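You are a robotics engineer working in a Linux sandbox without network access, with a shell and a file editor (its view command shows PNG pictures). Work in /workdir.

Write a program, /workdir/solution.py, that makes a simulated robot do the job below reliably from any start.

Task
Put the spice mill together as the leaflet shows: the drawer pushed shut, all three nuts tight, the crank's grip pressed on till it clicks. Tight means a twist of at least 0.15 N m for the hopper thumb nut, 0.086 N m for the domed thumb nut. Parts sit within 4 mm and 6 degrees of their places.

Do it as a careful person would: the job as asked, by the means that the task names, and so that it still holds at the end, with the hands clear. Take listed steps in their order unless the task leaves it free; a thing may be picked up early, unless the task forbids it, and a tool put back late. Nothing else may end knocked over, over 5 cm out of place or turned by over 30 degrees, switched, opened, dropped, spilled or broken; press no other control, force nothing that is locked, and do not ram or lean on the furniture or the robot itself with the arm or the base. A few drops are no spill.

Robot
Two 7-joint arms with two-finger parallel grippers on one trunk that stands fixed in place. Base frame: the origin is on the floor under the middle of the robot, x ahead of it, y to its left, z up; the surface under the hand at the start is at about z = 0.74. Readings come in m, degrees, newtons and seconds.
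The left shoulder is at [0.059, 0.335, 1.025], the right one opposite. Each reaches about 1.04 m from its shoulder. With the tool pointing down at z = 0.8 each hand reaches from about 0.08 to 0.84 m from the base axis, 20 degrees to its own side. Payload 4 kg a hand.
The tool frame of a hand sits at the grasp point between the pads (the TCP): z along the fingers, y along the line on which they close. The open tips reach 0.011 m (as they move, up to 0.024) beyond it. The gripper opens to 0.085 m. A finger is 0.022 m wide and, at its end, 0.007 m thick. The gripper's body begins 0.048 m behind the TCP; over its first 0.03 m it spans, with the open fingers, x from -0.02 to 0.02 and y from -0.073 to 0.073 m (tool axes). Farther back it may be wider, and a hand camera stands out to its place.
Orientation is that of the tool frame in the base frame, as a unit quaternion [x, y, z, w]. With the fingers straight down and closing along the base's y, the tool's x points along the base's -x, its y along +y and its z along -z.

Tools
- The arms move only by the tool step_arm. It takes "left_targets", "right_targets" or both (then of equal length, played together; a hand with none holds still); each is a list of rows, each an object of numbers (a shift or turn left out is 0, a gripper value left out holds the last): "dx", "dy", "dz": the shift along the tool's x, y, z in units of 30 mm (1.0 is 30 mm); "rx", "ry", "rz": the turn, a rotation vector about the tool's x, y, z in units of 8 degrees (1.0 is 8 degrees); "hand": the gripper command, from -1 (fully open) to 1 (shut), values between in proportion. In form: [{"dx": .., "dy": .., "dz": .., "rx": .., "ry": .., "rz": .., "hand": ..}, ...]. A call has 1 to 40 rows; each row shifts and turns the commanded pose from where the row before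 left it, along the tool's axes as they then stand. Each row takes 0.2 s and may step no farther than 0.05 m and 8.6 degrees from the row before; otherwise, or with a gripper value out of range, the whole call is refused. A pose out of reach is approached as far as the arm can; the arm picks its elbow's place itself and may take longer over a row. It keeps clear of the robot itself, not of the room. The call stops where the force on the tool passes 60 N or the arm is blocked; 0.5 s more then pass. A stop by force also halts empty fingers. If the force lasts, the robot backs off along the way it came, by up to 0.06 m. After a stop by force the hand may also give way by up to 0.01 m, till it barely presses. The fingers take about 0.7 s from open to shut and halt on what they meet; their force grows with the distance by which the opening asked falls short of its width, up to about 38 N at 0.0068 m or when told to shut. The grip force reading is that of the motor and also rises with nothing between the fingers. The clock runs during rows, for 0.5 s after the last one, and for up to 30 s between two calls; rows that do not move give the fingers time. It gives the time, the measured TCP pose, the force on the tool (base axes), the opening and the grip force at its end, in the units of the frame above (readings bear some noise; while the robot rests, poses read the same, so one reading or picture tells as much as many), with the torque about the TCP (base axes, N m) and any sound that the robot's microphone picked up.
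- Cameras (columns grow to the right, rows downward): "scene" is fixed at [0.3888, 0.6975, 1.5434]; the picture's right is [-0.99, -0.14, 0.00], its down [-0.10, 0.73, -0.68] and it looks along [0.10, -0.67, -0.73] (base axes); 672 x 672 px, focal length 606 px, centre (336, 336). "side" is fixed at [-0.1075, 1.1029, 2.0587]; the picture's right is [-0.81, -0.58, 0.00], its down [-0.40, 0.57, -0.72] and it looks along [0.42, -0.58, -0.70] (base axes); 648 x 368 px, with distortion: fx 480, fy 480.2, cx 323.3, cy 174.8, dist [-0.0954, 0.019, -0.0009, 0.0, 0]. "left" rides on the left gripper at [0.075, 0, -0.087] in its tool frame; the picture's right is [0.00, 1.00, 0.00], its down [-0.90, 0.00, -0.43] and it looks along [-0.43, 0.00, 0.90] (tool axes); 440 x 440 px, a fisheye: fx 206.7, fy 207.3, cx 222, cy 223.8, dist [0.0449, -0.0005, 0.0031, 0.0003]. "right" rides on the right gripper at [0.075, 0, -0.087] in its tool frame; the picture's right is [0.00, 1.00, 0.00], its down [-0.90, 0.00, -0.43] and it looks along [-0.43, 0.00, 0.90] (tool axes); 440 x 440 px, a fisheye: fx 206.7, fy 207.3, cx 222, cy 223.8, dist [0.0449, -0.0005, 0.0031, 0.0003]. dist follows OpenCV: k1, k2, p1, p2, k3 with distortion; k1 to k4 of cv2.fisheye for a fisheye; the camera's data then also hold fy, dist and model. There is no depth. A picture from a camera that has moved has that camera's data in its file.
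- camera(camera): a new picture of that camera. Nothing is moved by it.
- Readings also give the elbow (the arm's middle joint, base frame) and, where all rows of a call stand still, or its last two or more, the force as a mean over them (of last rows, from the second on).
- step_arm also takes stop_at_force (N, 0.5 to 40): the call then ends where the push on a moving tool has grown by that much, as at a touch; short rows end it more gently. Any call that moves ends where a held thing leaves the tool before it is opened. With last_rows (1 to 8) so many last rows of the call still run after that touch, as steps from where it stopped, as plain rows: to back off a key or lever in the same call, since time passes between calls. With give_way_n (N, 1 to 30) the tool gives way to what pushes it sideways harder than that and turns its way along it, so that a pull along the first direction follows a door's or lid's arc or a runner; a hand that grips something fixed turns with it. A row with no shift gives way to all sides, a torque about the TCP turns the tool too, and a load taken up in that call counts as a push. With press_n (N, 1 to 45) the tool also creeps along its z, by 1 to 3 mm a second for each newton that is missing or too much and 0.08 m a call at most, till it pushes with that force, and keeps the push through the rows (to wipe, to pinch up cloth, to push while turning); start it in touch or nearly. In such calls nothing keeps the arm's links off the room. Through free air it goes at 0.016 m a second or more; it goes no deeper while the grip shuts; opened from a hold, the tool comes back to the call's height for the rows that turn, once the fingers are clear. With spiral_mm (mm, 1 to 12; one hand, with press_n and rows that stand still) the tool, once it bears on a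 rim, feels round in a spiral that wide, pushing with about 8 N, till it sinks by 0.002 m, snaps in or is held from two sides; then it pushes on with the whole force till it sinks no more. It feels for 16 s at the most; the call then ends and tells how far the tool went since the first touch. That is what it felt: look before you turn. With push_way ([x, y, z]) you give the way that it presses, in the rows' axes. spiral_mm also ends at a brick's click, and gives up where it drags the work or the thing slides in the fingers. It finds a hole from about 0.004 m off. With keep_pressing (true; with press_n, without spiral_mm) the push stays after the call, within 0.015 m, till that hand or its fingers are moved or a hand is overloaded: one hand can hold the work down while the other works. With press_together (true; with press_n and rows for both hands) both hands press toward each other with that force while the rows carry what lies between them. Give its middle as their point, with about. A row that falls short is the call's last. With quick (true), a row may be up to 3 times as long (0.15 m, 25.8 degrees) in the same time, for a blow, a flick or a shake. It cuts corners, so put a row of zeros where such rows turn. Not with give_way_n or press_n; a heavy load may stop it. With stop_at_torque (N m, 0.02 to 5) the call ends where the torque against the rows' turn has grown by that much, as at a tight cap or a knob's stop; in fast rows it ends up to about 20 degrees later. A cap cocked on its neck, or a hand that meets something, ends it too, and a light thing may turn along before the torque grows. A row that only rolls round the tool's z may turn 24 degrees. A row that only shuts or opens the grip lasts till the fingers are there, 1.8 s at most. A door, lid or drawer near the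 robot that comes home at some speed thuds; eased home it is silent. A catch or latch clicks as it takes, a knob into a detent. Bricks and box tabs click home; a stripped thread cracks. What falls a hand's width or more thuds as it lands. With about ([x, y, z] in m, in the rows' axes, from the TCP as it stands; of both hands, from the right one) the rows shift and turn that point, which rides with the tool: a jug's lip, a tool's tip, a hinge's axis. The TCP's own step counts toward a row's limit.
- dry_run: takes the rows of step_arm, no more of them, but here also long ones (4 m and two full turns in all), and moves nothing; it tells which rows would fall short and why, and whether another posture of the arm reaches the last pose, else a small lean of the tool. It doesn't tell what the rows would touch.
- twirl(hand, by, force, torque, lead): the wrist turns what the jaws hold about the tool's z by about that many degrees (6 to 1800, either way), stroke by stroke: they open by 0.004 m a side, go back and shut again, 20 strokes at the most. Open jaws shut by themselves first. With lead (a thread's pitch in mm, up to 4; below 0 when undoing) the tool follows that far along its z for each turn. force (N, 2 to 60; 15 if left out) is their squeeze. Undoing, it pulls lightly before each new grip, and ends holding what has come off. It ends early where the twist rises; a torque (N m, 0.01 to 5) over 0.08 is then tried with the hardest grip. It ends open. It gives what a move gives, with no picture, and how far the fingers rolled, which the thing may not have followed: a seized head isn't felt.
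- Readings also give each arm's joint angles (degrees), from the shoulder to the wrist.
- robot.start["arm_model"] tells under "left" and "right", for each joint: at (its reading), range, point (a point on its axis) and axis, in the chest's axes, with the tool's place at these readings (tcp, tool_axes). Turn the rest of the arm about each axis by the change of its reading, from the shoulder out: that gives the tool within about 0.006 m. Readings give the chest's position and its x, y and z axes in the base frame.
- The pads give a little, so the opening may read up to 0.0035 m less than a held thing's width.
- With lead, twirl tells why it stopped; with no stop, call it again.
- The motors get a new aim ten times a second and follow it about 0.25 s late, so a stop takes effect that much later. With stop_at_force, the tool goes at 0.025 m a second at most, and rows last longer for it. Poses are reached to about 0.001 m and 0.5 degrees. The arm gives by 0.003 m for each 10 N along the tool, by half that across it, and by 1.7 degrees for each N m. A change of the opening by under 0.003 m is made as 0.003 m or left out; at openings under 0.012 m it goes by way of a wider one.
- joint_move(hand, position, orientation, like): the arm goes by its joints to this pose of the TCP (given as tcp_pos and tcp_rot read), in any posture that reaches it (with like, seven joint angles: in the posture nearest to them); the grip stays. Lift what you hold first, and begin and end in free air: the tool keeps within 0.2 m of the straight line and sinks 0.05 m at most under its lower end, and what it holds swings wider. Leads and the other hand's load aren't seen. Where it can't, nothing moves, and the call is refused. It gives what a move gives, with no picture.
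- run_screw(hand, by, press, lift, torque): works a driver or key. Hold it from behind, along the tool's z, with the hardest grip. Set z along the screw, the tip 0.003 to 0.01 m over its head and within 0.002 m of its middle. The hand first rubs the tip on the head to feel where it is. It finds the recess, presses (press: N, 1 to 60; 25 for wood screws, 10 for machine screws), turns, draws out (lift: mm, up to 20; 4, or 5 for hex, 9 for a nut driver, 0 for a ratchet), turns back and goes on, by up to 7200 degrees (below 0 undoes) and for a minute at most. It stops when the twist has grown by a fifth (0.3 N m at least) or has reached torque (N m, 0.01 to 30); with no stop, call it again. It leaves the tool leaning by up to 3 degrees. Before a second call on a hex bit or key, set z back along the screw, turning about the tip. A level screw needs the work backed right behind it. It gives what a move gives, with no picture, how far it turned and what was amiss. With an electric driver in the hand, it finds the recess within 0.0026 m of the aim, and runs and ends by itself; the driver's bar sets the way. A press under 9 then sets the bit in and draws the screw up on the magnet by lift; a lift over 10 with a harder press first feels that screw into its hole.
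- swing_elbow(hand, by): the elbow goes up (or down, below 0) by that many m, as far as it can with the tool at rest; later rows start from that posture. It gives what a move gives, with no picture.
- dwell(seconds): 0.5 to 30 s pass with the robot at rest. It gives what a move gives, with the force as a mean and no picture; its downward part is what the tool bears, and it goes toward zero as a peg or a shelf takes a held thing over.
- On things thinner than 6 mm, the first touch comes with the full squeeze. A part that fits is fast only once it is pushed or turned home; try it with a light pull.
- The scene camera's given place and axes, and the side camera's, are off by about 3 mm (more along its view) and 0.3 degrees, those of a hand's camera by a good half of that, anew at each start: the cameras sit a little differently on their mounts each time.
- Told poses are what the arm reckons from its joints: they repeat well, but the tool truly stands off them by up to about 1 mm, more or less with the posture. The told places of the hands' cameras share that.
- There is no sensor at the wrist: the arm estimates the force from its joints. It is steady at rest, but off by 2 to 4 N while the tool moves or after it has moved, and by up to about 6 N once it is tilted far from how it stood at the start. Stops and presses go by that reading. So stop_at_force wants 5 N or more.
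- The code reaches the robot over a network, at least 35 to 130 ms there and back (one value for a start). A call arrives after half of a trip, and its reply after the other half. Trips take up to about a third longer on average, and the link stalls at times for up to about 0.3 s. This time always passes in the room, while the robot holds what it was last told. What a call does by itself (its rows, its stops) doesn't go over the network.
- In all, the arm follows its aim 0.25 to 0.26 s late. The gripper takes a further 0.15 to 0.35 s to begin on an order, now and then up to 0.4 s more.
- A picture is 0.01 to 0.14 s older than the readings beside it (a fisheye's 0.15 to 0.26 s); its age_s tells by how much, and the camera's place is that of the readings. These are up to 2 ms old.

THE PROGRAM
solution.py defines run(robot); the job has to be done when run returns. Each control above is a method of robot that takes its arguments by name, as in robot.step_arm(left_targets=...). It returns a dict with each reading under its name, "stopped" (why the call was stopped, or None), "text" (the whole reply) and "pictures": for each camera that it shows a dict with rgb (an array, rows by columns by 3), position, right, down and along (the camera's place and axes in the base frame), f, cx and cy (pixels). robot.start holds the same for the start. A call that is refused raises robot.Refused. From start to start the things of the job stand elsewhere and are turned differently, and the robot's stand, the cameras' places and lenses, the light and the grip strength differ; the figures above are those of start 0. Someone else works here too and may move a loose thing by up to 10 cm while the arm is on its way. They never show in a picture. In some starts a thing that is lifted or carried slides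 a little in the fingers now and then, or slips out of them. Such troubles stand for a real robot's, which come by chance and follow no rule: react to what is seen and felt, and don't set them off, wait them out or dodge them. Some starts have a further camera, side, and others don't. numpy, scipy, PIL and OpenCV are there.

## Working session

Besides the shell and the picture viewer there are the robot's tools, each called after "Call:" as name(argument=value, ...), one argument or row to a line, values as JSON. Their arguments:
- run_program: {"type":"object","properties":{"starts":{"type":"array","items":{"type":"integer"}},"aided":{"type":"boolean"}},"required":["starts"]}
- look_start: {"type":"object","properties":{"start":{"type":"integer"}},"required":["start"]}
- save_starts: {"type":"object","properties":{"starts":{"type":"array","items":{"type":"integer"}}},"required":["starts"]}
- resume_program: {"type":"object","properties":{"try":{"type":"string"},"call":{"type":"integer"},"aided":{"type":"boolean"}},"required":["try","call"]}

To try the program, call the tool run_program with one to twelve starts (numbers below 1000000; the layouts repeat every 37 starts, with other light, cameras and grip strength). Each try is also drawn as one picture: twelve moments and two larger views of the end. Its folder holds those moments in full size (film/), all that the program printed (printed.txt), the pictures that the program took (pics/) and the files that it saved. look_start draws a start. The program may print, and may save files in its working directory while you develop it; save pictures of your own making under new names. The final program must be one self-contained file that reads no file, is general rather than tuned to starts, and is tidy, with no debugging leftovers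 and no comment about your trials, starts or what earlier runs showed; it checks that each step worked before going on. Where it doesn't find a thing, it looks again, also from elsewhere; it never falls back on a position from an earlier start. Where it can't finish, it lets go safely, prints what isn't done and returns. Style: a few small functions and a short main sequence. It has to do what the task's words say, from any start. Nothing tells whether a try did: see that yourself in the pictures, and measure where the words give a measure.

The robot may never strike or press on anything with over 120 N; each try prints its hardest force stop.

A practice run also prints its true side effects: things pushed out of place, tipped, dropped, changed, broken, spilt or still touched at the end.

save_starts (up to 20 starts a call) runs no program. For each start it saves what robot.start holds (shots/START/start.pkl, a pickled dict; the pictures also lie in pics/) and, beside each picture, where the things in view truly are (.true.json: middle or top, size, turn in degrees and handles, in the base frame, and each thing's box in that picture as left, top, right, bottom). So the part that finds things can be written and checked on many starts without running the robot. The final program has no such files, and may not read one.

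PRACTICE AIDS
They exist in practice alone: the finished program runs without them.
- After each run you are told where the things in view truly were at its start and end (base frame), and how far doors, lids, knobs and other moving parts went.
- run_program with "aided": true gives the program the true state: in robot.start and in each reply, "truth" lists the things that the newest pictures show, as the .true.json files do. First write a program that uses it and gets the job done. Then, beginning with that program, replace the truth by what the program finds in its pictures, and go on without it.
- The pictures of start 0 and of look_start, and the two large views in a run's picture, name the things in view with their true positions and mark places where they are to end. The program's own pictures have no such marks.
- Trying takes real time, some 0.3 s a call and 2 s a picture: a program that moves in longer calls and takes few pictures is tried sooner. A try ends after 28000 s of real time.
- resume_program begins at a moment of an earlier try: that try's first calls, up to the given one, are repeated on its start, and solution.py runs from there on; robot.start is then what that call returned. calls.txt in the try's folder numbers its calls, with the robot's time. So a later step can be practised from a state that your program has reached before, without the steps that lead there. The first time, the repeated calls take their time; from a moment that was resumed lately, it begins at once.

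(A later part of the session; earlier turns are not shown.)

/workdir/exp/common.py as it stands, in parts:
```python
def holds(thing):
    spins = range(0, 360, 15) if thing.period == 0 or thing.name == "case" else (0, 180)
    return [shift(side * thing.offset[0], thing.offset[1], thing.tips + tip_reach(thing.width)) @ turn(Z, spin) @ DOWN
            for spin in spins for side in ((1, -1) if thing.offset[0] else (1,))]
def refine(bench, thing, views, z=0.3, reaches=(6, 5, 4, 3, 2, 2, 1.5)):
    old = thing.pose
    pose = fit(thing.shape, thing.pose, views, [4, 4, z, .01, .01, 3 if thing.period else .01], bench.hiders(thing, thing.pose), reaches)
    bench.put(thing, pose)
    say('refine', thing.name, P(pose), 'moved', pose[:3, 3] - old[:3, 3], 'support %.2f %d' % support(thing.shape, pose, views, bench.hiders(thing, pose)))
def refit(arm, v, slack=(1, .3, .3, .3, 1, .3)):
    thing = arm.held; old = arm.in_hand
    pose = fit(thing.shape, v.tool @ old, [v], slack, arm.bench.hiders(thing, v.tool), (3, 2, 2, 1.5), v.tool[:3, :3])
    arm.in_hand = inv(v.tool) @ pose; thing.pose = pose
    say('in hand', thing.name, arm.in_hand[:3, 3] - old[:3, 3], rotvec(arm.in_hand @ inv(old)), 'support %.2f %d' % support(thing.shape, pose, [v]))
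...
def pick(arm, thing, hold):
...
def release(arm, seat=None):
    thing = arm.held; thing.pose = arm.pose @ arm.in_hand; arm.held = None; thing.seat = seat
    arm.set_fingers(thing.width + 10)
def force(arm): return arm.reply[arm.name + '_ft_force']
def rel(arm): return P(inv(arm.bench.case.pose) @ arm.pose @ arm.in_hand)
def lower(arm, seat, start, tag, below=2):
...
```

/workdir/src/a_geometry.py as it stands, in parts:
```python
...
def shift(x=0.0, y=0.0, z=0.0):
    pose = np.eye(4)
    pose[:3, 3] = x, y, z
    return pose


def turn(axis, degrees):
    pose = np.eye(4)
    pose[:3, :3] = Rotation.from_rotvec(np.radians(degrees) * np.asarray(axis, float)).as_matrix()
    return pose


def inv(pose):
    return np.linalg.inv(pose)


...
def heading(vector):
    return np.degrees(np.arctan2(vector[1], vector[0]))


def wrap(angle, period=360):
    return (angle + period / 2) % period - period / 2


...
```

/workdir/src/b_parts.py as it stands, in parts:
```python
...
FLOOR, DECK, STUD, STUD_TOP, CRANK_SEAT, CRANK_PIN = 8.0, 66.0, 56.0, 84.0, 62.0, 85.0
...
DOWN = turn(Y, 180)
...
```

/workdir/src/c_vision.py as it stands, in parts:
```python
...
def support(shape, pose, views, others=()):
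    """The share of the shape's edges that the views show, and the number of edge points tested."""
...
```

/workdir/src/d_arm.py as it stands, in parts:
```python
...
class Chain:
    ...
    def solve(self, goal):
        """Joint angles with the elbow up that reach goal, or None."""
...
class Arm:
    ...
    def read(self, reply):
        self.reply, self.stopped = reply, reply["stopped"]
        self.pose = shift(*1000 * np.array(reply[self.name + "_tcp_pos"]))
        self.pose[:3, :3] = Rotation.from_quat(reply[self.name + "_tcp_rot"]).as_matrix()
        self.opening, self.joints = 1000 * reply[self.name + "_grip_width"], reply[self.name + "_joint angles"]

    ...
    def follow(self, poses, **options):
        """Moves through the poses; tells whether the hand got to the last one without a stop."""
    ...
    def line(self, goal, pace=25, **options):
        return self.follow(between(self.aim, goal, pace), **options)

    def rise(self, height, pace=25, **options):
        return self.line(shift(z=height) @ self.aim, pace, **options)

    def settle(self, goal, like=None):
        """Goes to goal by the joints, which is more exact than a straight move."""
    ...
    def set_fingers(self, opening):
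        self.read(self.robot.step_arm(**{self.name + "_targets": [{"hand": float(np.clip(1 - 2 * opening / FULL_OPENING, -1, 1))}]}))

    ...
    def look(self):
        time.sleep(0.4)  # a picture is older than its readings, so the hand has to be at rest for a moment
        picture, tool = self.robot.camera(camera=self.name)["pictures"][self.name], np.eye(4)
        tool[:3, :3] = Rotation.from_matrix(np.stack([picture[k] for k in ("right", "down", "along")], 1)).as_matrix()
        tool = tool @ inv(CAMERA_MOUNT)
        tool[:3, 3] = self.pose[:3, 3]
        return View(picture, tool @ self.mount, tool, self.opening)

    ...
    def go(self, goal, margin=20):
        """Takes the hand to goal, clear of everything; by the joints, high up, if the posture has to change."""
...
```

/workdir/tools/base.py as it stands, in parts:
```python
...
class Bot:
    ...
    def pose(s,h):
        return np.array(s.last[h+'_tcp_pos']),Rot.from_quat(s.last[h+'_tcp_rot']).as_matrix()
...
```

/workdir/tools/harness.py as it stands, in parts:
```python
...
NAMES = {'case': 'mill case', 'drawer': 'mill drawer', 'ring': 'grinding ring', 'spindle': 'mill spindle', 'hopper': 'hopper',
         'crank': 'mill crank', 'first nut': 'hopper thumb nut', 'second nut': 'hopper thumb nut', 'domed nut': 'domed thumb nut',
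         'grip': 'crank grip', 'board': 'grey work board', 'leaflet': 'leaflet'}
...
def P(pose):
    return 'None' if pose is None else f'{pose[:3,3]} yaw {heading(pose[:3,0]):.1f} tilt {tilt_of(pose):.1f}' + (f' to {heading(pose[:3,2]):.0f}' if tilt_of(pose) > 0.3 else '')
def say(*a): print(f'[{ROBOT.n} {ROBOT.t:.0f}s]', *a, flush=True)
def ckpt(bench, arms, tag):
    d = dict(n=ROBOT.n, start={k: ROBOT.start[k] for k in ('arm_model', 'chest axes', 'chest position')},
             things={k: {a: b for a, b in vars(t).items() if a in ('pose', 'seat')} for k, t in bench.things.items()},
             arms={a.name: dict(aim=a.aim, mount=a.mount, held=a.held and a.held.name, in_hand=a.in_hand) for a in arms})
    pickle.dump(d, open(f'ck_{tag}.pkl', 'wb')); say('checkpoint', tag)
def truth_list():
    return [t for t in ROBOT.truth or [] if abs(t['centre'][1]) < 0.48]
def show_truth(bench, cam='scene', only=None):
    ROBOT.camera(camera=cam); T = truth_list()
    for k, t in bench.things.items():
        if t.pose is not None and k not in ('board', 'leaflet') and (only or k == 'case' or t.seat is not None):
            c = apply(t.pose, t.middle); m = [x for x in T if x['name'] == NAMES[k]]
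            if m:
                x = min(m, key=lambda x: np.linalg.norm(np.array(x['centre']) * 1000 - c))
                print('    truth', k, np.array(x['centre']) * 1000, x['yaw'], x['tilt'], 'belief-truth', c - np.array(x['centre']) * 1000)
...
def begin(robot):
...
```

```bash
cd /workdir; cat $(ls -d runs/* | tail -1)/log.txt
```

```text
[133 208s] refine second nut [ 651.7 -106.7  751.3] yaw -0.0 tilt 0.0 moved [ 0.4  0.2 -0. ] support 0.71 94
[135 210s] refine second nut [ 651.  -107.4  751.3] yaw 0.0 tilt 0.0 moved [-0.7 -0.7  0. ] support 0.76 94
[138 214s] gripped 21.6 24.6
[140 216s] in hand second nut [0.1 0.  0. ] [ 0.  -0.1  0. ] support 0.65 65
[144 223s] in hand second nut [0. 0. 0.] [ 0.  -0.3  0. ] support 0.71 65
[144 223s] refine case [529.1 -20.5 752. ] yaw -89.2 tilt 0.0 moved [-0.3 -0.6 -0. ] support 0.77 245
[146 225s] in hand second nut [-0.  0.  0.] [ 0.  -0.2  0. ] support 0.67 66
[146 225s] refine case [528.8 -20.3 752. ] yaw -89.2 tilt 0.0 moved [-0.3  0.2 -0. ] support 0.76 230
[147 226s] checkpoint nut_above
[148 228s] down [-55.8 -55.6  82. ] yaw 45.2 tilt 0.2 [-0.4, -0.8, -0.3] stopped in row 6 (right hand): the force on the tool changed by as much as was asked; the commanded pose now lies on the row's line, as far along as the tool got
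[149 228s] in hand second nut [ 0. -0. -0.] [ 0.  -0.1  0. ] support 0.65 65
[150 230s] turn [-55.8 -55.6  74.9] yaw -0.2 tilt 0.5 to -29 ('', {'stopped': None, 'time': 230.0}, [-0.31, -0.11, -0.08], [1.1, -0.5, 3.0]) [48.3, 42.4, 11.6, 80.1, -8.3, 58.2, -94.7]
[151 232s] turn [-55.9 -55.1  74.6] yaw -45.1 tilt 1.3 to -74 ('', {'stopped': None, 'time': 231.8}, [-0.14, 0.17, -0.06], [3.0, 0.3, 5.0]) [54.9, 43.3, 23.4, 80.6, -17.5, 59.2, -132.7]
[152 234s] turn [-55.9 -54.5  74.5] yaw -90.2 tilt 1.8 to -78 ('', {'stopped': None, 'time': 233.5}, [0.01, -0.05, -0.05], [2.7, -1.3, 4.1]) [60.8, 45.2, 34.8, 81.3, -26.9, 61.2, -170.7]
[153 235s] turn [-55.9 -65.5  60.9] yaw -119.9 tilt 1.2 to 160 ('', {'stopped': 'stopped in row 3 (right hand): the force on the tool passed its limit at 60 N (the readings are from after the stop); the commanded pose is now the measured one', 'time': 235.1, 'stops so far': '1, the hardest at 60 N'}, [0.24, -0.05, -0.02], [-0.5, 0.3, 0.6]) [77.6, 69.0, 85.0, 81.6, -67.4, 89.6, -176.3]
[154 235s] checkpoint nut_started
[155 274s] twirl [-57.7 -67.2  70.9] yaw 59.7 tilt 2.0 to 110 ('', {'stopped': 'the grip shut on nothing', 'time': 273.8, 'stops so far': '1, the hardest at 60 N', 'fingers rolled': 0.0, 'strokes': 0}, [-0.09, -0.03, -0.02], [0.3, 0.7, 0.7]) 0.0 [63.0, 46.7, 38.4, 80.7, -30.1, 64.4, -19.2]
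[156 274s] refine second nut [460.6  35.3 822.9] yaw -29.5 tilt 2.0 to 21 moved [-0.2 -1.1  0. ] support 0.07 12
[157 276s] twirl [-57.7 -67.2  70.9] yaw 59.7 tilt 2.0 to 110 ('', {'stopped': 'the jaws are shut, and hold nothing', 'time': 276.5, 'stops so far': '1, the hardest at 60 N', 'fingers rolled': 0.0, 'strokes': 0}, [-0.11, -0.02, -0.01], [0.5, 0.9, 0.8]) 0.0 [63.0, 46.7, 38.4, 80.7, -30.1, 64.4, -19.2]
[158 276s] refine second nut [460.3  35.2 822.9] yaw -29.5 tilt 2.0 to 21 moved [-0.5 -1.2  0.1] support 0.07 12
    truth case [513.  40. 794.] -89.0 0 belief-truth [ 16.2 -60.7   0.4]
    truth drawer [498.  40. 782.] -89.0 0 belief-truth [ 11.7 -60.1  -0.4]
    truth hopper [513.  40. 845.] 137.0 0 belief-truth [ 15.4 -60.3   0.3]
    truth spindle [513.  40. 861.] -139.0 0 belief-truth [ 16.  -60.5  -0.3]
    truth ring [512.  40. 826.] 92.0 0 belief-truth [ 17.  -60.5  -0.1]
    truth second nut [456.  94. 836.] -57.0 0 belief-truth [  4.8 -58.6  -4.4]
```

```bash
cd /workdir; cat >> exp/common.py <<'E'
def txt(a): 
    return {k: v for k, v in a.reply.items() if not any(w in k for w in ('left', 'right', 'chest', 'text', 'pictures', 'truth'))}, a.reply[a.name + '_wrist_torque'], force(a)
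E
cat > exp/e5.py <<'E'
def run(robot):
    global ARMS
    bench, arms = begin(robot); L, R = ARMS = arms; T = bench.things; case = bench.case; d = T['drawer']
    try:
        t = T['second nut']; a = R
        seat = shift(-STUD, -STUD, DECK + 4) @ turn(Z, 45)
        at = lambda dz: case.pose @ shift(z=dz) @ seat @ inv(a.in_hand)
        for z in (12, 10, 8, 6, 4):
            a.line(at(z), 1, stop_at_force=5); say('down', z, rel(a), force(a), a.stopped)
        a.follow([a.aim] * 4, press_n=4); say('press', rel(a), txt(a), a.joints)
        a.look()
        t.seat = seat
        for k in range(5):
            a.read(ROBOT.twirl(hand=a.name, by=360, lead=1.0, force=15, torque=0.17)); a.aim = a.pose; say('twirl', rel(a), txt(a), a.opening, a.joints)
            t.pose = case.pose @ shift(z=(inv(case.pose) @ a.pose @ a.in_hand)[2, 3] - 70) @ seat; held, a.held = a.held, None
            v = a.look(); refine(bench, t, [v], 2); a.held = held
            show_truth(bench)
            if a.stopped: break
    except Exception: traceback.print_exc(file=sys.stdout)
E
./b e5 runs/012_start27/ck_nut_above.pkl
```

```text
813 lines
```

Call:
resume_program(
  try="012_start27",
  call=147,
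  aided=true,
)

```text
start 27: the program ran to its end; ended at 397 s after 22 calls; force stops 0; side effects: none; picture: runs/013_start27/film.png
truly, at the start (base frame, m): mill case middle [0.523, -0.019, 0.794], turned -91.0 degrees; mill drawer middle [0.498, 0.271, 0.774], turned -177.0 degrees; grinding ring middle [0.625, 0.145, 0.76], turned -179.0 degrees; mill spindle middle [0.509, 0.113, 0.795], turned -50.0 degrees; hopper middle [0.576, -0.21, 0.779], turned -91.0 degrees; mill crank middle [0.407, -0.185, 0.77], turned -91.0 degrees; hopper thumb nut middle [0.681, -0.225, 0.748], turned -2.0 degrees; hopper thumb nut middle [0.651, -0.107, 0.76], turned 159.0 degrees; domed thumb nut middle [0.344, -0.267, 0.762], turned -105.0 degrees; crank grip middle [0.47, -0.133, 0.765], turned -21.0 degrees; grey work board middle [0.488, -0.019, 0.75], turned -91.0 degrees; leaflet middle [0.811, 0.095, 0.873], turned -90.0 degrees
truly, at the end (base frame, m): mill case middle [0.528, -0.02, 0.794], turned -89.0 degrees; mill drawer middle [0.514, -0.02, 0.782], turned -89.0 degrees; grinding ring middle [0.529, -0.02, 0.826], turned 92.0 degrees; mill spindle middle [0.528, -0.02, 0.861], turned -139.0 degrees; hopper middle [0.528, -0.019, 0.845], turned 136.0 degrees; mill crank middle [0.407, -0.185, 0.77], turned -91.0 degrees; hopper thumb nut middle [0.681, -0.225, 0.748], turned -2.0 degrees; hopper thumb nut middle [0.472, 0.034, 0.832], turned 121.0 degrees; domed thumb nut middle [0.344, -0.267, 0.762], turned -105.0 degrees; crank grip middle [0.47, -0.131, 0.764], turned 14.0 degrees; grey work board middle [0.488, -0.019, 0.75], turned -91.0 degrees; leaflet middle [0.811, 0.095, 0.873], turned -90.0 degrees
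```

```bash
cd /workdir; grep -v "truth \(drawer\|hopper\|spindle\|ring\)" $(ls -d runs/* | tail -1)/log.txt
```

```text
[148 229s] down 12 [-56.3 -56.   82.4] yaw 45.2 tilt 0.2 [-1.0, 0.6, 0.9] None
[149 230s] down 10 [-56.1 -55.8  80. ] yaw 45.2 tilt 0.2 [-0.5, 0.0, 1.3] None
[150 231s] down 8 [-55.6 -55.6  78.2] yaw 45.2 tilt 0.2 [0.3, 0.6, 1.1] None
[151 232s] down 6 [-55.7 -55.9  75.2] yaw 45.2 tilt 0.2 [-0.4, 0.8, -1.5] None
[152 233s] down 4 [-55.7 -55.9  75.2] yaw 45.2 tilt 0.2 [-1.3, 0.3, 2.1] None
[153 235s] press [-55.7 -55.9  75.2] yaw 45.0 tilt 0.2 ({'stopped': None, 'time': 234.7}, [-0.1, -0.18, -0.05], [-1.4, -0.1, 4.2]) [41.5, 42.2, -0.4, 79.9, 1.0, 57.7, -56.4]
[155 267s] twirl [-55.2 -54.8  73.9] yaw 44.9 tilt 0.3 to 91 ({'stopped': None, 'time': 267.1, 'fingers rolled': 360.0, 'strokes': 4}, [-0.07, -0.21, -0.05], [-0.7, 0.7, 0.5]) 32.4 [42.6, 42.4, 1.8, 79.7, -0.8, 57.9, -55.0]
[156 267s] refine second nut [473.   34.4 826.9] yaw -44.2 tilt 0.0 moved [ 1.  -0.4  1. ] support 0.78 94
    truth case [529. -20. 794.] -89.0 0 belief-truth [ 0.2 -0.7  0.4]
    truth second nut [473.  34. 836.] 120.0 0 belief-truth [ 0.2  0.4 -0.4]
[158 299s] twirl [-55.8 -55.3  73.5] yaw 45.2 tilt 0.3 to -63 ({'stopped': None, 'time': 299.3, 'fingers rolled': 360.0, 'strokes': 4}, [-0.12, 0.05, -0.06], [0.0, 0.5, 0.6]) 32.4 [43.5, 42.0, 3.0, 80.6, -1.5, 56.8, -54.5]
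[159 299s] refine second nut [472.8  34.8 826.1] yaw -44.2 tilt 0.0 moved [ 0.8 -0.1  0.6] support 0.78 94
    truth case [528. -20. 794.] -89.0 0 belief-truth [ 1.2 -0.7  0.4]
    truth second nut [473.  35. 835.] 121.0 0 belief-truth [ 0.  -0.2 -0.2]
[161 332s] twirl [-55.5 -54.7  73.1] yaw 45.0 tilt 0.5 to -78 ({'stopped': None, 'time': 331.5, 'fingers rolled': 360.0, 'strokes': 4}, [0.01, 0.23, 0.07], [1.7, 0.5, 0.9]) 32.4 [44.0, 42.0, 3.8, 80.7, -1.9, 56.6, -54.3]
[162 332s] refine second nut [472.9  34.6 825.4] yaw -44.2 tilt 0.0 moved [ 0.9 -0.2  0.3] support 0.78 94
    truth case [528. -20. 794.] -89.0 0 belief-truth [ 1.2 -0.7  0.4]
    truth second nut [473.  35. 834.] 121.0 0 belief-truth [ 0.2 -0.4  0.1]
[164 364s] twirl [-55.6 -54.8  72.3] yaw 44.9 tilt 0.9 to -51 ({'stopped': None, 'time': 364.0, 'fingers rolled': 360.0, 'strokes': 4}, [-0.08, 0.0, 0.06], [-0.1, 0.2, 1.6]) 32.800000000000004 [44.1, 41.7, 4.2, 81.5, -2.4, 55.7, -54.0]
[165 364s] refine second nut [472.9  34.6 824.1] yaw -44.2 tilt 0.0 moved [ 0.9 -0.3 -0.2] support 0.75 94
    truth case [528. -20. 794.] -89.0 0 belief-truth [ 1.2 -0.7  0.4]
    truth second nut [473.  35. 833.] 121.0 0 belief-truth [ 0.2 -0.4 -0.2]
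[167 397s] twirl [-55.6 -54.5  71.4] yaw 44.6 tilt 0.9 to -51 ({'stopped': None, 'time': 396.8, 'fingers rolled': 360.0, 'strokes': 4}, [-0.01, -0.14, -0.13], [-0.5, -0.3, 0.0]) 32.4 [44.3, 41.8, 4.5, 81.5, -2.7, 55.6, -54.0]
[168 397s] refine second nut [472.6  34.6 823. ] yaw -44.2 tilt 0.0 moved [ 0.6 -0.2 -0.4] support 0.80 94
    truth case [528. -20. 794.] -89.0 0 belief-truth [ 1.2 -0.7  0.4]
    truth second nut [472.  34. 832.] 121.0 0 belief-truth [ 0.8  0.6 -0.3]
```

```bash
cd /workdir; cat > exp/e6.py <<'E'
def run(robot):
    global ARMS
    bench, arms = begin(robot); L, R = ARMS = arms; T = bench.things; case = bench.case; d = T['drawer']
    try:
        t = T['second nut']; a = R; a.aim = a.pose; ROBOT.n = 168
        seat = shift(-STUD, -STUD, DECK + 4) @ turn(Z, 45); t.seat = seat
        for k in range(2):
            a.read(ROBOT.twirl(hand=a.name, by=720, lead=1.0, force=15, torque=0.2)); a.aim = a.pose; say('twirl', rel(a), txt(a), a.opening, a.joints)
            say(a.reply['text'][:600] if k == 0 else '')
            t.pose = case.pose @ seat; held, a.held = a.held, None
            v = a.look(); refine(bench, t, [v], 2); a.held = held
            show_truth(bench)
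        a.held = None
        ckpt(bench, arms, 'nut1')
    except Exception: traceback.print_exc(file=sys.stdout)
E
./b e6 runs/012_start27/ck_nut_above.pkl
```

```text
809 lines
```

Call:
resume_program(
  try="013_start27",
  call=168,
  aided=true,
)

```text
start 27: the program ran to its end; ended at 452 s after 6 calls; force stops 0; side effects: none; picture: runs/014_start27/film.png
truly, at the start (base frame, m): mill case middle [0.523, -0.019, 0.794], turned -91.0 degrees; mill drawer middle [0.498, 0.271, 0.774], turned -177.0 degrees; grinding ring middle [0.625, 0.145, 0.76], turned -179.0 degrees; mill spindle middle [0.509, 0.113, 0.795], turned -50.0 degrees; hopper middle [0.576, -0.21, 0.779], turned -91.0 degrees; mill crank middle [0.407, -0.185, 0.77], turned -91.0 degrees; hopper thumb nut middle [0.681, -0.225, 0.748], turned -2.0 degrees; hopper thumb nut middle [0.651, -0.107, 0.76], turned 159.0 degrees; domed thumb nut middle [0.344, -0.267, 0.762], turned -105.0 degrees; crank grip middle [0.47, -0.133, 0.765], turned -21.0 degrees; grey work board middle [0.488, -0.019, 0.75], turned -91.0 degrees; leaflet middle [0.811, 0.095, 0.873], turned -90.0 degrees
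truly, at the end (base frame, m): mill case middle [0.528, -0.02, 0.794], turned -90.0 degrees; mill drawer middle [0.514, -0.02, 0.782], turned -90.0 degrees; grinding ring middle [0.528, -0.02, 0.826], turned 91.0 degrees; mill spindle middle [0.528, -0.019, 0.861], turned -140.0 degrees; hopper middle [0.528, -0.019, 0.845], turned 136.0 degrees; mill crank middle [0.407, -0.185, 0.77], turned -91.0 degrees; hopper thumb nut middle [0.681, -0.225, 0.748], turned -2.0 degrees; hopper thumb nut middle [0.473, 0.035, 0.831], turned 94.0 degrees; domed thumb nut middle [0.344, -0.267, 0.762], turned -105.0 degrees; crank grip middle [0.47, -0.131, 0.764], turned 14.0 degrees; grey work board middle [0.488, -0.019, 0.75], turned -91.0 degrees; leaflet middle [0.811, 0.095, 0.873], turned -90.0 degrees
```

```bash
cd /workdir; grep -v "truth \(drawer\|hopper\|spindle\|ring\)" $(ls -d runs/* | tail -1)/log.txt
```

```text
[169 439s] twirl [-56.1 -55.3  70.6] yaw 74.3 tilt 0.9 to -55 ({'stopped': 'the twist at the wrist rose to the torque asked for', 'time': 438.9, 'fingers rolled': 385.0, 'strokes': 5}, [-0.09, -0.02, -0.05], [-0.2, 0.7, 0.8]) 32.800000000000004 [39.9, 41.8, -3.2, 81.9, 3.4, 54.9, -28.9]
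[169 439s] time: 438.9
left_tcp_pos: [0.33, 0.43, 0.9995]
left_tcp_rot: [0.907, 0.422, -0.001, -0.002]
left_ft_force: [1.6, 2.3, 0.8]
left_mean force: [1.52, 2.12, 0.67]
left_wrist_torque: [-0.29, 0.31, -0.12]
left_grip_width: 0.0204
left_gripper_force: 0.0
left_joint angles: [-36.3, 1.2, -16.1, 114.5, 0.6, 64.4, -30.0]
left_elbow: [0.0621, 0.3389, 1.4458]
right_tcp_pos: [0.4719, 0.0347, 0.8557]
right_tcp_rot: [0.991, 0.132, 0.014, -0.004]
right_ft_force: [-0.2, 0.7, 0.8]
right_mean force: [-0.31, 0.7, 0.72]
right_wrist_torque: [-0.09, -0.02, -0.05]
right_grip_width: 0.0328
right_gripper_force: 0.1
right
[170 439s] refine second nut [472.5  35.2 821.2] yaw -44.2 tilt 0.0 moved [ 0.5  0.3 -0.8] support 0.78 94
    truth case [528. -20. 794.] -89.0 0 belief-truth [ 1.2 -0.7  0.4]
    truth second nut [473.  35. 831.] 94.0 0 belief-truth [-0.2  0.2 -1.1]
[172 451s] twirl [-56.2 -55.1  70.6] yaw 73.7 tilt 1.0 to -70 ({'stopped': 'the twist at the wrist rose to the torque asked for', 'time': 451.1, 'fingers rolled': 0.0, 'strokes': 2}, [-0.18, 0.02, -0.1], [0.4, 1.8, 0.7]) 32.800000000000004 [40.1, 41.8, -3.0, 81.7, 3.3, 55.0, -29.5]
[172 451s] 
[173 451s] refine second nut [472.6  35.3 821.2] yaw -44.2 tilt 0.0 moved [ 0.6  0.4 -0.8] support 0.72 94
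    truth case [528. -20. 794.] -90.0 0 belief-truth [ 1.2 -0.7  0.4]
    truth second nut [473.  35. 831.] 94.0 0 belief-truth [-0.2  0.3 -1.1]
[174 451s] checkpoint nut1
```

```bash
cd /workdir; cat > exp/e7.py <<'E'
def tr(name, near):
    ROBOT.camera(camera='right'); m = [x for x in truth_list() if x['name'] == NAMES[name]]
    x = min(m, key=lambda x: np.linalg.norm(np.array(x['centre']) * 1000 - near[:3, 3])); return x['centre'], x['yaw']
def run(robot):
    global ARMS
    bench, arms = begin(robot); L, R = ARMS = arms; T = bench.things; case = bench.case; d = T['drawer']
    try:
        t = T['second nut']; a = R; a.aim = a.pose; ROBOT.n = 168; a.held = None
        seat = shift(-STUD, -STUD, DECK + 4) @ turn(Z, 45); t.seat = seat; t.pose = case.pose @ seat
        L.set_fingers(0)
        spot = case.pose @ shift(52, -52, DECK) @ turn(Z, 45)
        opts = [spot @ turn(X, 20) @ turn(Z, k) @ DOWN @ shift(z=-24) for k in (0, 90, 180, 270)]
        def strokes(n):
            rows = []
            for k in range(n):
                rows += [dict(rz=-2.5)] * 9 + [dict(hand=1 - 2 * 19.5 / 85)] + [dict(rz=2.5, dz=20 / 360 / 30)] * 9 + [dict(hand=1 - 2 * 30 / 85)]
            return rows
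        a.line(a.aim @ turn(Z, -30)); t0 = ROBOT.t
        a.read(ROBOT.step_arm(right_targets=strokes(2))); say('strokes', ROBOT.t - t0, txt(a), a.joints, tr('second nut', t.pose))
        a.aim = a.pose; a.line(a.aim @ turn(Z, -90)); a.set_fingers(0); y0 = heading(a.pose[:3, 0])
        for k in range(14):
            a.line(a.aim @ turn(Z, 4)); say('turn', round(wrap(y0 - heading(a.pose[:3, 0])), 1), txt(a), tr('second nut', t.pose), tr('case', case.pose) if k % 3 == 0 else '')
        a.set_fingers(32)
    except Exception: traceback.print_exc(file=sys.stdout)
E
./b e7 runs/012_start27/ck_nut_above.pkl
```

```text
818 lines
```

Call:
resume_program(
  try="013_start27",
  call=168,
  aided=true,
)

```text
start 27: the program ran to its end; ended at 431 s after 40 calls; force stops 0; side effects: none; picture: runs/015_start27/film.png
truly, at the start (base frame, m): mill case middle [0.523, -0.019, 0.794], turned -91.0 degrees; mill drawer middle [0.498, 0.271, 0.774], turned -177.0 degrees; grinding ring middle [0.625, 0.145, 0.76], turned -179.0 degrees; mill spindle middle [0.509, 0.113, 0.795], turned -50.0 degrees; hopper middle [0.576, -0.21, 0.779], turned -91.0 degrees; mill crank middle [0.407, -0.185, 0.77], turned -91.0 degrees; hopper thumb nut middle [0.681, -0.225, 0.748], turned -2.0 degrees; hopper thumb nut middle [0.651, -0.107, 0.76], turned 159.0 degrees; domed thumb nut middle [0.344, -0.267, 0.762], turned -105.0 degrees; crank grip middle [0.47, -0.133, 0.765], turned -21.0 degrees; grey work board middle [0.488, -0.019, 0.75], turned -91.0 degrees; leaflet middle [0.811, 0.095, 0.873], turned -90.0 degrees
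truly, at the end (base frame, m): mill case middle [0.529, -0.019, 0.794], turned -90.0 degrees; mill drawer middle [0.515, -0.019, 0.782], turned -90.0 degrees; grinding ring middle [0.529, -0.02, 0.826], turned 91.0 degrees; mill spindle middle [0.529, -0.019, 0.861], turned -140.0 degrees; hopper middle [0.529, -0.019, 0.845], turned 135.0 degrees; mill crank middle [0.407, -0.185, 0.77], turned -91.0 degrees; hopper thumb nut middle [0.681, -0.225, 0.748], turned -2.0 degrees; hopper thumb nut middle [0.473, 0.035, 0.831], turned 94.0 degrees; domed thumb nut middle [0.344, -0.267, 0.762], turned -105.0 degrees; crank grip middle [0.47, -0.131, 0.764], turned 14.0 degrees; grey work board middle [0.488, -0.019, 0.75], turned -91.0 degrees; leaflet middle [0.811, 0.095, 0.873], turned -90.0 degrees
```

```bash
cd /workdir; grep -v "truth \(drawer\|hopper\|spindle\|ring\)" $(ls -d runs/* | tail -1)/log.txt
```

```text
[172 414s] strokes 12.5 ({'stopped': None, 'time': 413.6}, [-0.18, -0.16, 0.0], [-0.7, 0.2, 0.3]) [67.1, 48.4, 47.1, 82.9, -37.3, 63.4, 1.9] ([0.472, 0.035, 0.831], 124.0)
[177 418s] turn 4.0 ({'stopped': None, 'time': 418.4}, [0.14, -0.14, -0.08], [-0.8, -0.7, 0.4]) ([0.473, 0.035, 0.831], 120.0) ([0.528, -0.02, 0.794], -89.0)
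[179 419s] turn 7.8 ({'stopped': None, 'time': 419.2}, [0.02, -0.05, 0.08], [-0.1, -0.1, 1.1]) ([0.473, 0.035, 0.831], 116.0) 
[181 420s] turn 11.8 ({'stopped': None, 'time': 420.1}, [0.07, 0.07, 0.08], [0.5, 0.1, 0.9]) ([0.473, 0.035, 0.831], 112.0) 
[184 421s] turn 16.1 ({'stopped': None, 'time': 421.0}, [0.02, 0.04, 0.04], [0.7, -0.3, 0.9]) ([0.473, 0.035, 0.831], 108.0) ([0.528, -0.02, 0.794], -89.0)
[186 422s] turn 19.7 ({'stopped': None, 'time': 421.8}, [-0.05, -0.19, 0.07], [-0.4, -0.7, 1.4]) ([0.473, 0.035, 0.831], 104.0) 
[188 423s] turn 23.7 ({'stopped': None, 'time': 422.7}, [0.07, -0.08, 0.0], [0.2, -0.5, 0.0]) ([0.473, 0.035, 0.831], 100.0) 
[191 424s] turn 27.6 ({'stopped': None, 'time': 423.5}, [-0.03, 0.02, 0.07], [0.1, -0.1, 1.2]) ([0.473, 0.035, 0.831], 96.0) ([0.528, -0.02, 0.794], -90.0)
[193 424s] turn 31.6 ({'stopped': None, 'time': 424.4}, [-0.04, -0.07, 0.17], [-0.1, 0.4, -0.3]) ([0.473, 0.035, 0.831], 94.0) 
[195 425s] turn 36.0 ({'stopped': None, 'time': 425.3}, [0.09, -0.08, 0.03], [-1.6, -1.7, 0.5]) ([0.473, 0.035, 0.831], 94.0) 
[198 426s] turn 39.8 ({'stopped': None, 'time': 426.1}, [-0.01, 0.09, 0.01], [0.7, 0.7, -0.4]) ([0.473, 0.035, 0.831], 94.0) ([0.529, -0.019, 0.794], -90.0)
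[200 427s] turn 43.5 ({'stopped': None, 'time': 427.0}, [-0.25, -0.05, -0.08], [0.7, 1.3, -0.4]) ([0.473, 0.035, 0.831], 94.0) 
[202 428s] turn 48.0 ({'stopped': None, 'time': 427.8}, [-0.14, -0.06, -0.14], [-0.1, 1.0, 0.6]) ([0.473, 0.035, 0.831], 94.0) 
[205 429s] turn 52.1 ({'stopped': None, 'time': 428.6}, [0.05, -0.08, -0.02], [-0.6, -0.3, 0.8]) ([0.473, 0.035, 0.831], 94.0) ([0.529, -0.019, 0.794], -90.0)
[207 430s] turn 55.7 ({'stopped': None, 'time': 429.5}, [0.03, -0.01, 0.11], [-0.8, -0.5, -0.4]) ([0.473, 0.035, 0.831], 94.0) 
```

```bash
cd /workdir; cat >> exp/common.py <<'E'
def tr(name, near, cam='right'):
    ROBOT.camera(camera=cam); m = [x for x in truth_list() if x['name'] == NAMES[name]]
    if not m: return None
    x = min(m, key=lambda x: np.linalg.norm(np.array(x['centre']) * 1000 - near[:3, 3])); return x['centre'], x['yaw'], x['tilt']
def best_pair(a, t, seats, want=0):
    def cost(o):
        js = [a.chain.solve(p @ o[1]) for p in (t.pose, a.bench.case.pose @ o[0])]
        return 1e9 if any(j is None for j in js) else abs(js[0][6]) + 3 * abs(js[1][6] - want)
    return min([(s, h) for s in seats for h in holds(t)[::1 if t.period else 2]], key=cost)
E
cat > exp/e8.py <<'E'
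def run(robot):
    global ARMS
    bench, arms = begin(robot); L, R = ARMS = arms; T = bench.things; case = bench.case; d = T['drawer']
    try:
        t = T['second nut']; a = R; a.aim = a.pose; ROBOT.n = 168; a.held = None
        seat = shift(-STUD, -STUD, DECK + 4) @ turn(Z, 45); t.seat = seat; t.pose = case.pose @ seat
        for tq in (0.3, 0.45):
            a.read(ROBOT.twirl(hand=a.name, by=540, lead=1.0, force=15, torque=tq)); a.aim = a.pose; say('twirl', tq, txt(a), a.joints, tr('second nut', t.pose), tr('case', case.pose))
        a.rise(90); a.settle(a.aim, a.chain.solve(a.aim)); refine(bench, case, [a.look()], .01)
        c = T['crank']; seat, h = best_pair(a, c, [shift(z=DECK + CRANK_SEAT)])
        a.set_fingers(20)
        pinch = case.pose @ shift(z=DECK + 64 + 24.2) @ (h @ shift(*-h[:3, 3] @ h[:3, :3]))
        a.go(shift(z=25) @ pinch); refine(bench, case, [a.look()], .01)
        pinch = case.pose @ shift(z=DECK + 64 + 24.2) @ (h @ shift(*-h[:3, 3] @ h[:3, :3]))
        a.line(pinch, 5, stop_at_force=6); a.settle(pinch); a.set_fingers(0); say('pinch', a.opening, tr('spindle', case.pose)); a.set_fingers(20); a.rise(40)
        pick(a, c, h); lower(a, seat, 24, 'crank'); release(a, seat); a.rise(50)
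        v = a.look(); refine(bench, case, [v], .01); refine(bench, c, [v], 1); say(P(inv(case.pose) @ c.pose)); show_truth(bench)
        t = T['domed nut']; t.pose = shift(*t.pose[:3, 3])
        seat, h = best_pair(a, t, [shift(z=DECK + 74) @ turn(Z, k) for k in range(0, 360, 30)], -45)
        pick(a, t, h)
        at = lambda dz: case.pose @ shift(z=dz) @ seat @ inv(a.in_hand)
        a.go(at(18), 10)
        for k in range(2):
            v = a.look(); refit(a, v); refine(bench, case, [v], .01); a.settle(at(14))
        a.line(at(0), 2, stop_at_force=5); say('down', rel(a), force(a), a.stopped)
        a.follow([a.aim] * 4, press_n=4); say('press', rel(a), txt(a), a.joints)
        a.look(); ckpt(bench, arms, 'dome_on'); t.seat = seat
        a.read(ROBOT.twirl(hand=a.name, by=360, lead=1.0, force=15, torque=0.17)); a.aim = a.pose; say('twirl', rel(a), txt(a), a.opening, a.joints)
        show_truth(bench)
    except Exception: traceback.print_exc(file=sys.stdout)
E
./b e8 runs/012_start27/ck_nut_above.pkl
```

```text
833 lines
```

Call:
resume_program(
  try="013_start27",
  call=168,
  aided=true,
)

```text
start 27: the program ran to its end; ended at 599 s after 69 calls; force stops 0; side effects: none; picture: runs/016_start27/film.png
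truly, at the start (base frame, m): mill case middle [0.523, -0.019, 0.794], turned -91.0 degrees; mill drawer middle [0.498, 0.271, 0.774], turned -177.0 degrees; grinding ring middle [0.625, 0.145, 0.76], turned -179.0 degrees; mill spindle middle [0.509, 0.113, 0.795], turned -50.0 degrees; hopper middle [0.576, -0.21, 0.779], turned -91.0 degrees; mill crank middle [0.407, -0.185, 0.77], turned -91.0 degrees; hopper thumb nut middle [0.681, -0.225, 0.748], turned -2.0 degrees; hopper thumb nut middle [0.651, -0.107, 0.76], turned 159.0 degrees; domed thumb nut middle [0.344, -0.267, 0.762], turned -105.0 degrees; crank grip middle [0.47, -0.133, 0.765], turned -21.0 degrees; grey work board middle [0.488, -0.019, 0.75], turned -91.0 degrees; leaflet middle [0.811, 0.095, 0.873], turned -90.0 degrees
truly, at the end (base frame, m): mill case middle [0.528, -0.019, 0.794], turned -90.0 degrees; mill drawer middle [0.513, -0.018, 0.782], turned -90.0 degrees; grinding ring middle [0.528, -0.019, 0.826], turned 90.0 degrees; mill spindle middle [0.527, -0.018, 0.862], turned -149.0 degrees; hopper middle [0.527, -0.018, 0.845], turned 135.0 degrees; mill crank middle [0.502, 0.018, 0.896], turned 123.0 degrees; hopper thumb nut middle [0.681, -0.225, 0.748], turned -2.0 degrees; hopper thumb nut middle [0.473, 0.037, 0.831], turned 89.0 degrees; domed thumb nut middle [0.526, -0.015, 0.915], turned -168.0 degrees; crank grip middle [0.47, -0.131, 0.764], turned 14.0 degrees; grey work board middle [0.488, -0.019, 0.75], turned -91.0 degrees; leaflet middle [0.811, 0.095, 0.873], turned -90.0 degrees
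```

```bash
cd /workdir; grep -v "truth \(drawer\|hopper\|ring\)" $(ls -d runs/* | tail -1)/log.txt
```

```text
[171 455s] twirl 0.3 ({'stopped': 'the twist at the wrist rose to the torque asked for', 'time': 454.7, 'fingers rolled': 500.0, 'strokes': 6}, [-0.06, -0.02, -0.08], [1.1, 0.7, 0.8]) [41.6, 41.8, -0.9, 81.9, 2.0, 54.9, -35.7] ([0.473, 0.036, 0.831], 92.0, 0) ([0.528, -0.019, 0.794], -90.0, 0)
[174 502s] twirl 0.45 ({'stopped': None, 'time': 501.9, 'fingers rolled': 540.0, 'strokes': 5}, [-0.26, -0.11, -0.09], [-0.1, 1.2, 0.7]) [41.4, 41.8, -1.1, 81.6, 2.0, 55.0, -34.5] ([0.473, 0.037, 0.831], 89.0, 0) ([0.528, -0.019, 0.794], -90.0, 0)
[177 505s] refine case [527.7 -18.7 752. ] yaw -90.2 tilt 0.0 moved [-1.1  1.6 -0. ] support 0.85 253
[182 511s] refine case [527.3 -17.8 752. ] yaw -90.2 tilt 0.0 moved [-0.4  0.9 -0. ] support 0.68 311
[186 515s] pinch 10.0 ([0.527, -0.018, 0.861], -141.0, 0)
[193 522s] refine crank [ 406.6 -143.2  760.2] yaw -90.7 tilt 0.0 moved [-0.9 -0.3  0. ] support 0.68 285
[195 524s] refine crank [ 406.9 -142.6  760.2] yaw -90.9 tilt 0.0 moved [0.3 0.5 0. ] support 0.67 233
[198 528s] gripped 22.0 24.7
[200 530s] in hand crank [-0.5 -0.1 -0. ] [-0.   0.2  0.1] support 0.62 131
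[204 535s] in hand crank [ 0.1 -0.  -0. ] [-0.  -0.1 -0.1] support 0.67 133
[204 535s] refine case [527.2 -18.1 752. ] yaw -90.3 tilt 0.0 moved [-0.1 -0.3 -0. ] support 0.72 365
[206 536s] in hand crank [ 0.  0. -0.] [-0.  -0.1 -0.1] support 0.66 133
[206 536s] refine case [527.  -17.7 752. ] yaw -90.3 tilt 0.0 moved [-0.2  0.4 -0. ] support 0.68 310
[207 537s] above [ -0.7  -0.  154. ] yaw -0.0 tilt 0.2 [-0.8, -1.2, 0.1]
[207 537s] checkpoint crank_above
[208 539s] down [ -0.2   0.4 139.4] yaw -0.2 tilt 0.2 [-0.3, 1.0, 1.6] stopped in row 8 (right hand): the force on the tool changed by as much as was asked; the commanded pose now lies on the row's line, as far along as the tool got
[209 539s] in hand crank [-0.1  0.1 -0. ] [ 0.  -0.2 -0. ] support 0.67 134
[209 539s] refine case [527.3 -18.1 752. ] yaw -90.3 tilt 0.0 moved [ 0.3 -0.4 -0. ] support 0.81 354
[209 539s] seen [ -0.6   0.2 139.4] yaw -0.2 tilt 0.4 to 169
[212 542s] refine case [526.9 -18.2 752. ] yaw -90.3 tilt 0.0 moved [-0.4 -0.1 -0. ] support 0.72 355
[212 542s] refine crank [526.4 -19.9 880.1] yaw -93.3 tilt 0.0 moved [-0.5 -1.6  0.1] support 0.31 273
[212 542s] [  1.6  -0.5 128.1] yaw -3.0 tilt 0.0
    truth case [528. -19. 794.] -90.0 0 belief-truth [-0.7  0.4  0.4]
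    truth crank [524. -61. 893.] -94.0 14 belief-truth [ 0.2 -1.  -3. ]
    truth spindle [528. -18. 861.] -141.0 1 belief-truth [-0.9 -0.4 -0.3]
    truth second nut [473.  37. 831.] 89.0 0 belief-truth [-1.5  1.1 -0.3]
[218 549s] refine domed nut [ 343.2 -267.7  751.4] yaw -0.0 tilt 0.0 moved [-0.7 -1.   0. ] support 0.81 110
[220 551s] refine domed nut [ 343.3 -267.9  751.4] yaw -0.0 tilt 0.0 moved [ 0.  -0.2  0.1] support 0.77 110
[223 554s] gripped 23.099999999999998 24.0
[225 556s] in hand domed nut [-0.2 -0.  -0.1] [-0. -0. -0.] support 0.74 68
[229 562s] in hand domed nut [ 0.2  0.  -0.1] [ 0.  -0.2  0. ] support 0.67 68
[229 562s] refine case [528.  -18.6 752. ] yaw -90.3 tilt 0.0 moved [ 1.1 -0.4 -0. ] support 0.74 251
[231 563s] in hand domed nut [-0.   0.1 -0.1] [ 0.  -0.2  0. ] support 0.68 69
[231 563s] refine case [528.  -18.5 752. ] yaw -90.3 tilt 0.0 moved [-0.   0.1 -0. ] support 0.75 305
[233 566s] down [ -0.8   0.2 151.9] yaw 30.1 tilt 0.2 [-0.1, 0.3, 1.8] stopped in row 5 (right hand): the force on the tool changed by as much as was asked; the commanded pose now lies on the row's line, as far along as the tool got
[234 567s] press [ -0.9  -0.1 150.8] yaw 30.1 tilt 0.3 ({'stopped': None, 'time': 567.1}, [0.05, -0.11, 0.05], [-0.7, 0.3, 3.6]) [29.2, 39.8, -8.5, 71.1, 5.9, 69.3, -38.0]
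[235 567s] checkpoint dome_on
[236 599s] twirl [ -1.2  -1.3 152.2] yaw 29.4 tilt 0.2 ({'stopped': None, 'time': 599.2, 'fingers rolled': 360.0, 'strokes': 4}, [-0.1, -0.22, -0.01], [-1.2, 0.2, 0.1]) 35.6 [31.2, 39.4, -4.8, 71.1, 3.4, 69.4, -37.1]
    truth case [528. -19. 794.] -90.0 0 belief-truth [0.4 0.1 0.4]
    truth crank [502.  18. 896.] 123.0 9 belief-truth [ 25.9 -78.7  -6.2]
    truth spindle [527. -18. 862.] -149.0 2 belief-truth [ 1.2 -0.7 -1.3]
    truth domed nut [526. -15. 915.] -168.0 9 belief-truth [ 2.6 -3.6  2.3]
    truth second nut [473.  37. 831.] 89.0 0 belief-truth [-0.4  0.8 -0.3]
```

```bash
cd /workdir; cat > exp/e9.py <<'E'
def run(robot):
    global ARMS
    bench, arms = begin(robot); L, R = ARMS = arms; T = bench.things; case = bench.case; d = T['drawer']
    try:
        a = R; c = T['crank']; seat = shift(z=DECK + CRANK_SEAT)
        at = lambda dz, yaw=0: case.pose @ shift(z=dz) @ seat @ turn(Z, yaw) @ inv(a.in_hand)
        a.line(at(0), 3, stop_at_force=5); say('down', rel(a), force(a), a.stopped)
        for k in range(8):
            a.follow([a.aim @ turn(Z, 4 * (i + 1)) for i in range(4)], press_n=4); say('turn', rel(a), txt(a), tr('spindle', case.pose))
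            if (inv(case.pose) @ a.pose @ a.in_hand)[2, 3] < 131: break
        a.settle(at(0.5, heading((inv(case.pose) @ a.pose @ a.in_hand)[:3, 0]))); a.line(at(0.5), 6); say(rel(a), tr('spindle', case.pose), tr('crank', case.pose))
        release(a, seat); a.rise(50)
        v = a.look(); refine(bench, case, [v], .01); refine(bench, c, [v], 1); say(P(inv(case.pose) @ c.pose)); show_truth(bench)
        t = T['domed nut']; t.pose = shift(*t.pose[:3, 3])
        seat, h = best_pair(a, t, [shift(z=DECK + 74) @ turn(Z, k) for k in range(0, 360, 30)], -45)
        pick(a, t, h)
        at = lambda dz: case.pose @ shift(z=dz) @ seat @ inv(a.in_hand)
        a.go(at(18), 10)
        for k in range(2):
            v = a.look(); refit(a, v); refine(bench, case, [v], .01); a.settle(at(14))
        a.line(at(0), 2, stop_at_force=5); say('down', rel(a), force(a), a.stopped)
        a.follow([a.aim] * 4, press_n=4); say('press', rel(a), txt(a), a.joints)
        a.look(); t.seat = seat
        a.read(ROBOT.twirl(hand=a.name, by=180, lead=1.0, force=15, torque=0.17)); a.aim = a.pose; say('twirl', rel(a), txt(a), a.opening, a.joints)
        t.pose = a.pose @ a.in_hand; a.held = None; a.rise(50)
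        v = a.look(); refine(bench, case, [v], .01); refine(bench, t, [v], 1); c.pose = case.pose @ c.seat
        c.pose = max((c.pose @ turn(Z, k) for k in range(0, 360, 4)), key=lambda p: support(c.shape, p, [v])[0]); refine(bench, c, [v], 1)
        show_truth(bench); ckpt(bench, arms, 'dome_on')
    except Exception: traceback.print_exc(file=sys.stdout)
E
./b e9 runs/016_start27/ck_crank_above.pkl
```

```text
832 lines
```

Call:
resume_program(
  try="016_start27",
  call=207,
  aided=true,
)

```text
start 27: the program ran to its end; ended at 607 s after 51 calls; force stops 0; side effects: none; picture: runs/017_start27/film.png
truly, at the start (base frame, m): mill case middle [0.523, -0.019, 0.794], turned -91.0 degrees; mill drawer middle [0.498, 0.271, 0.774], turned -177.0 degrees; grinding ring middle [0.625, 0.145, 0.76], turned -179.0 degrees; mill spindle middle [0.509, 0.113, 0.795], turned -50.0 degrees; hopper middle [0.576, -0.21, 0.779], turned -91.0 degrees; mill crank middle [0.407, -0.185, 0.77], turned -91.0 degrees; hopper thumb nut middle [0.681, -0.225, 0.748], turned -2.0 degrees; hopper thumb nut middle [0.651, -0.107, 0.76], turned 159.0 degrees; domed thumb nut middle [0.344, -0.267, 0.762], turned -105.0 degrees; crank grip middle [0.47, -0.133, 0.765], turned -21.0 degrees; grey work board middle [0.488, -0.019, 0.75], turned -91.0 degrees; leaflet middle [0.811, 0.095, 0.873], turned -90.0 degrees
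truly, at the end (base frame, m): mill case middle [0.528, -0.019, 0.794], turned -90.0 degrees; mill drawer middle [0.514, -0.018, 0.782], turned -90.0 degrees; grinding ring middle [0.528, -0.019, 0.826], turned 90.0 degrees; mill spindle middle [0.528, -0.018, 0.861], turned -110.0 degrees; hopper middle [0.528, -0.018, 0.845], turned 135.0 degrees; mill crank middle [0.489, -0.003, 0.889], turned 159.0 degrees; hopper thumb nut middle [0.681, -0.225, 0.748], turned -2.0 degrees; hopper thumb nut middle [0.473, 0.037, 0.831], turned 89.0 degrees; domed thumb nut middle [0.528, -0.018, 0.908], turned 13.0 degrees; crank grip middle [0.47, -0.131, 0.764], turned 14.0 degrees; grey work board middle [0.488, -0.019, 0.75], turned -91.0 degrees; leaflet middle [0.811, 0.095, 0.873], turned -90.0 degrees
```

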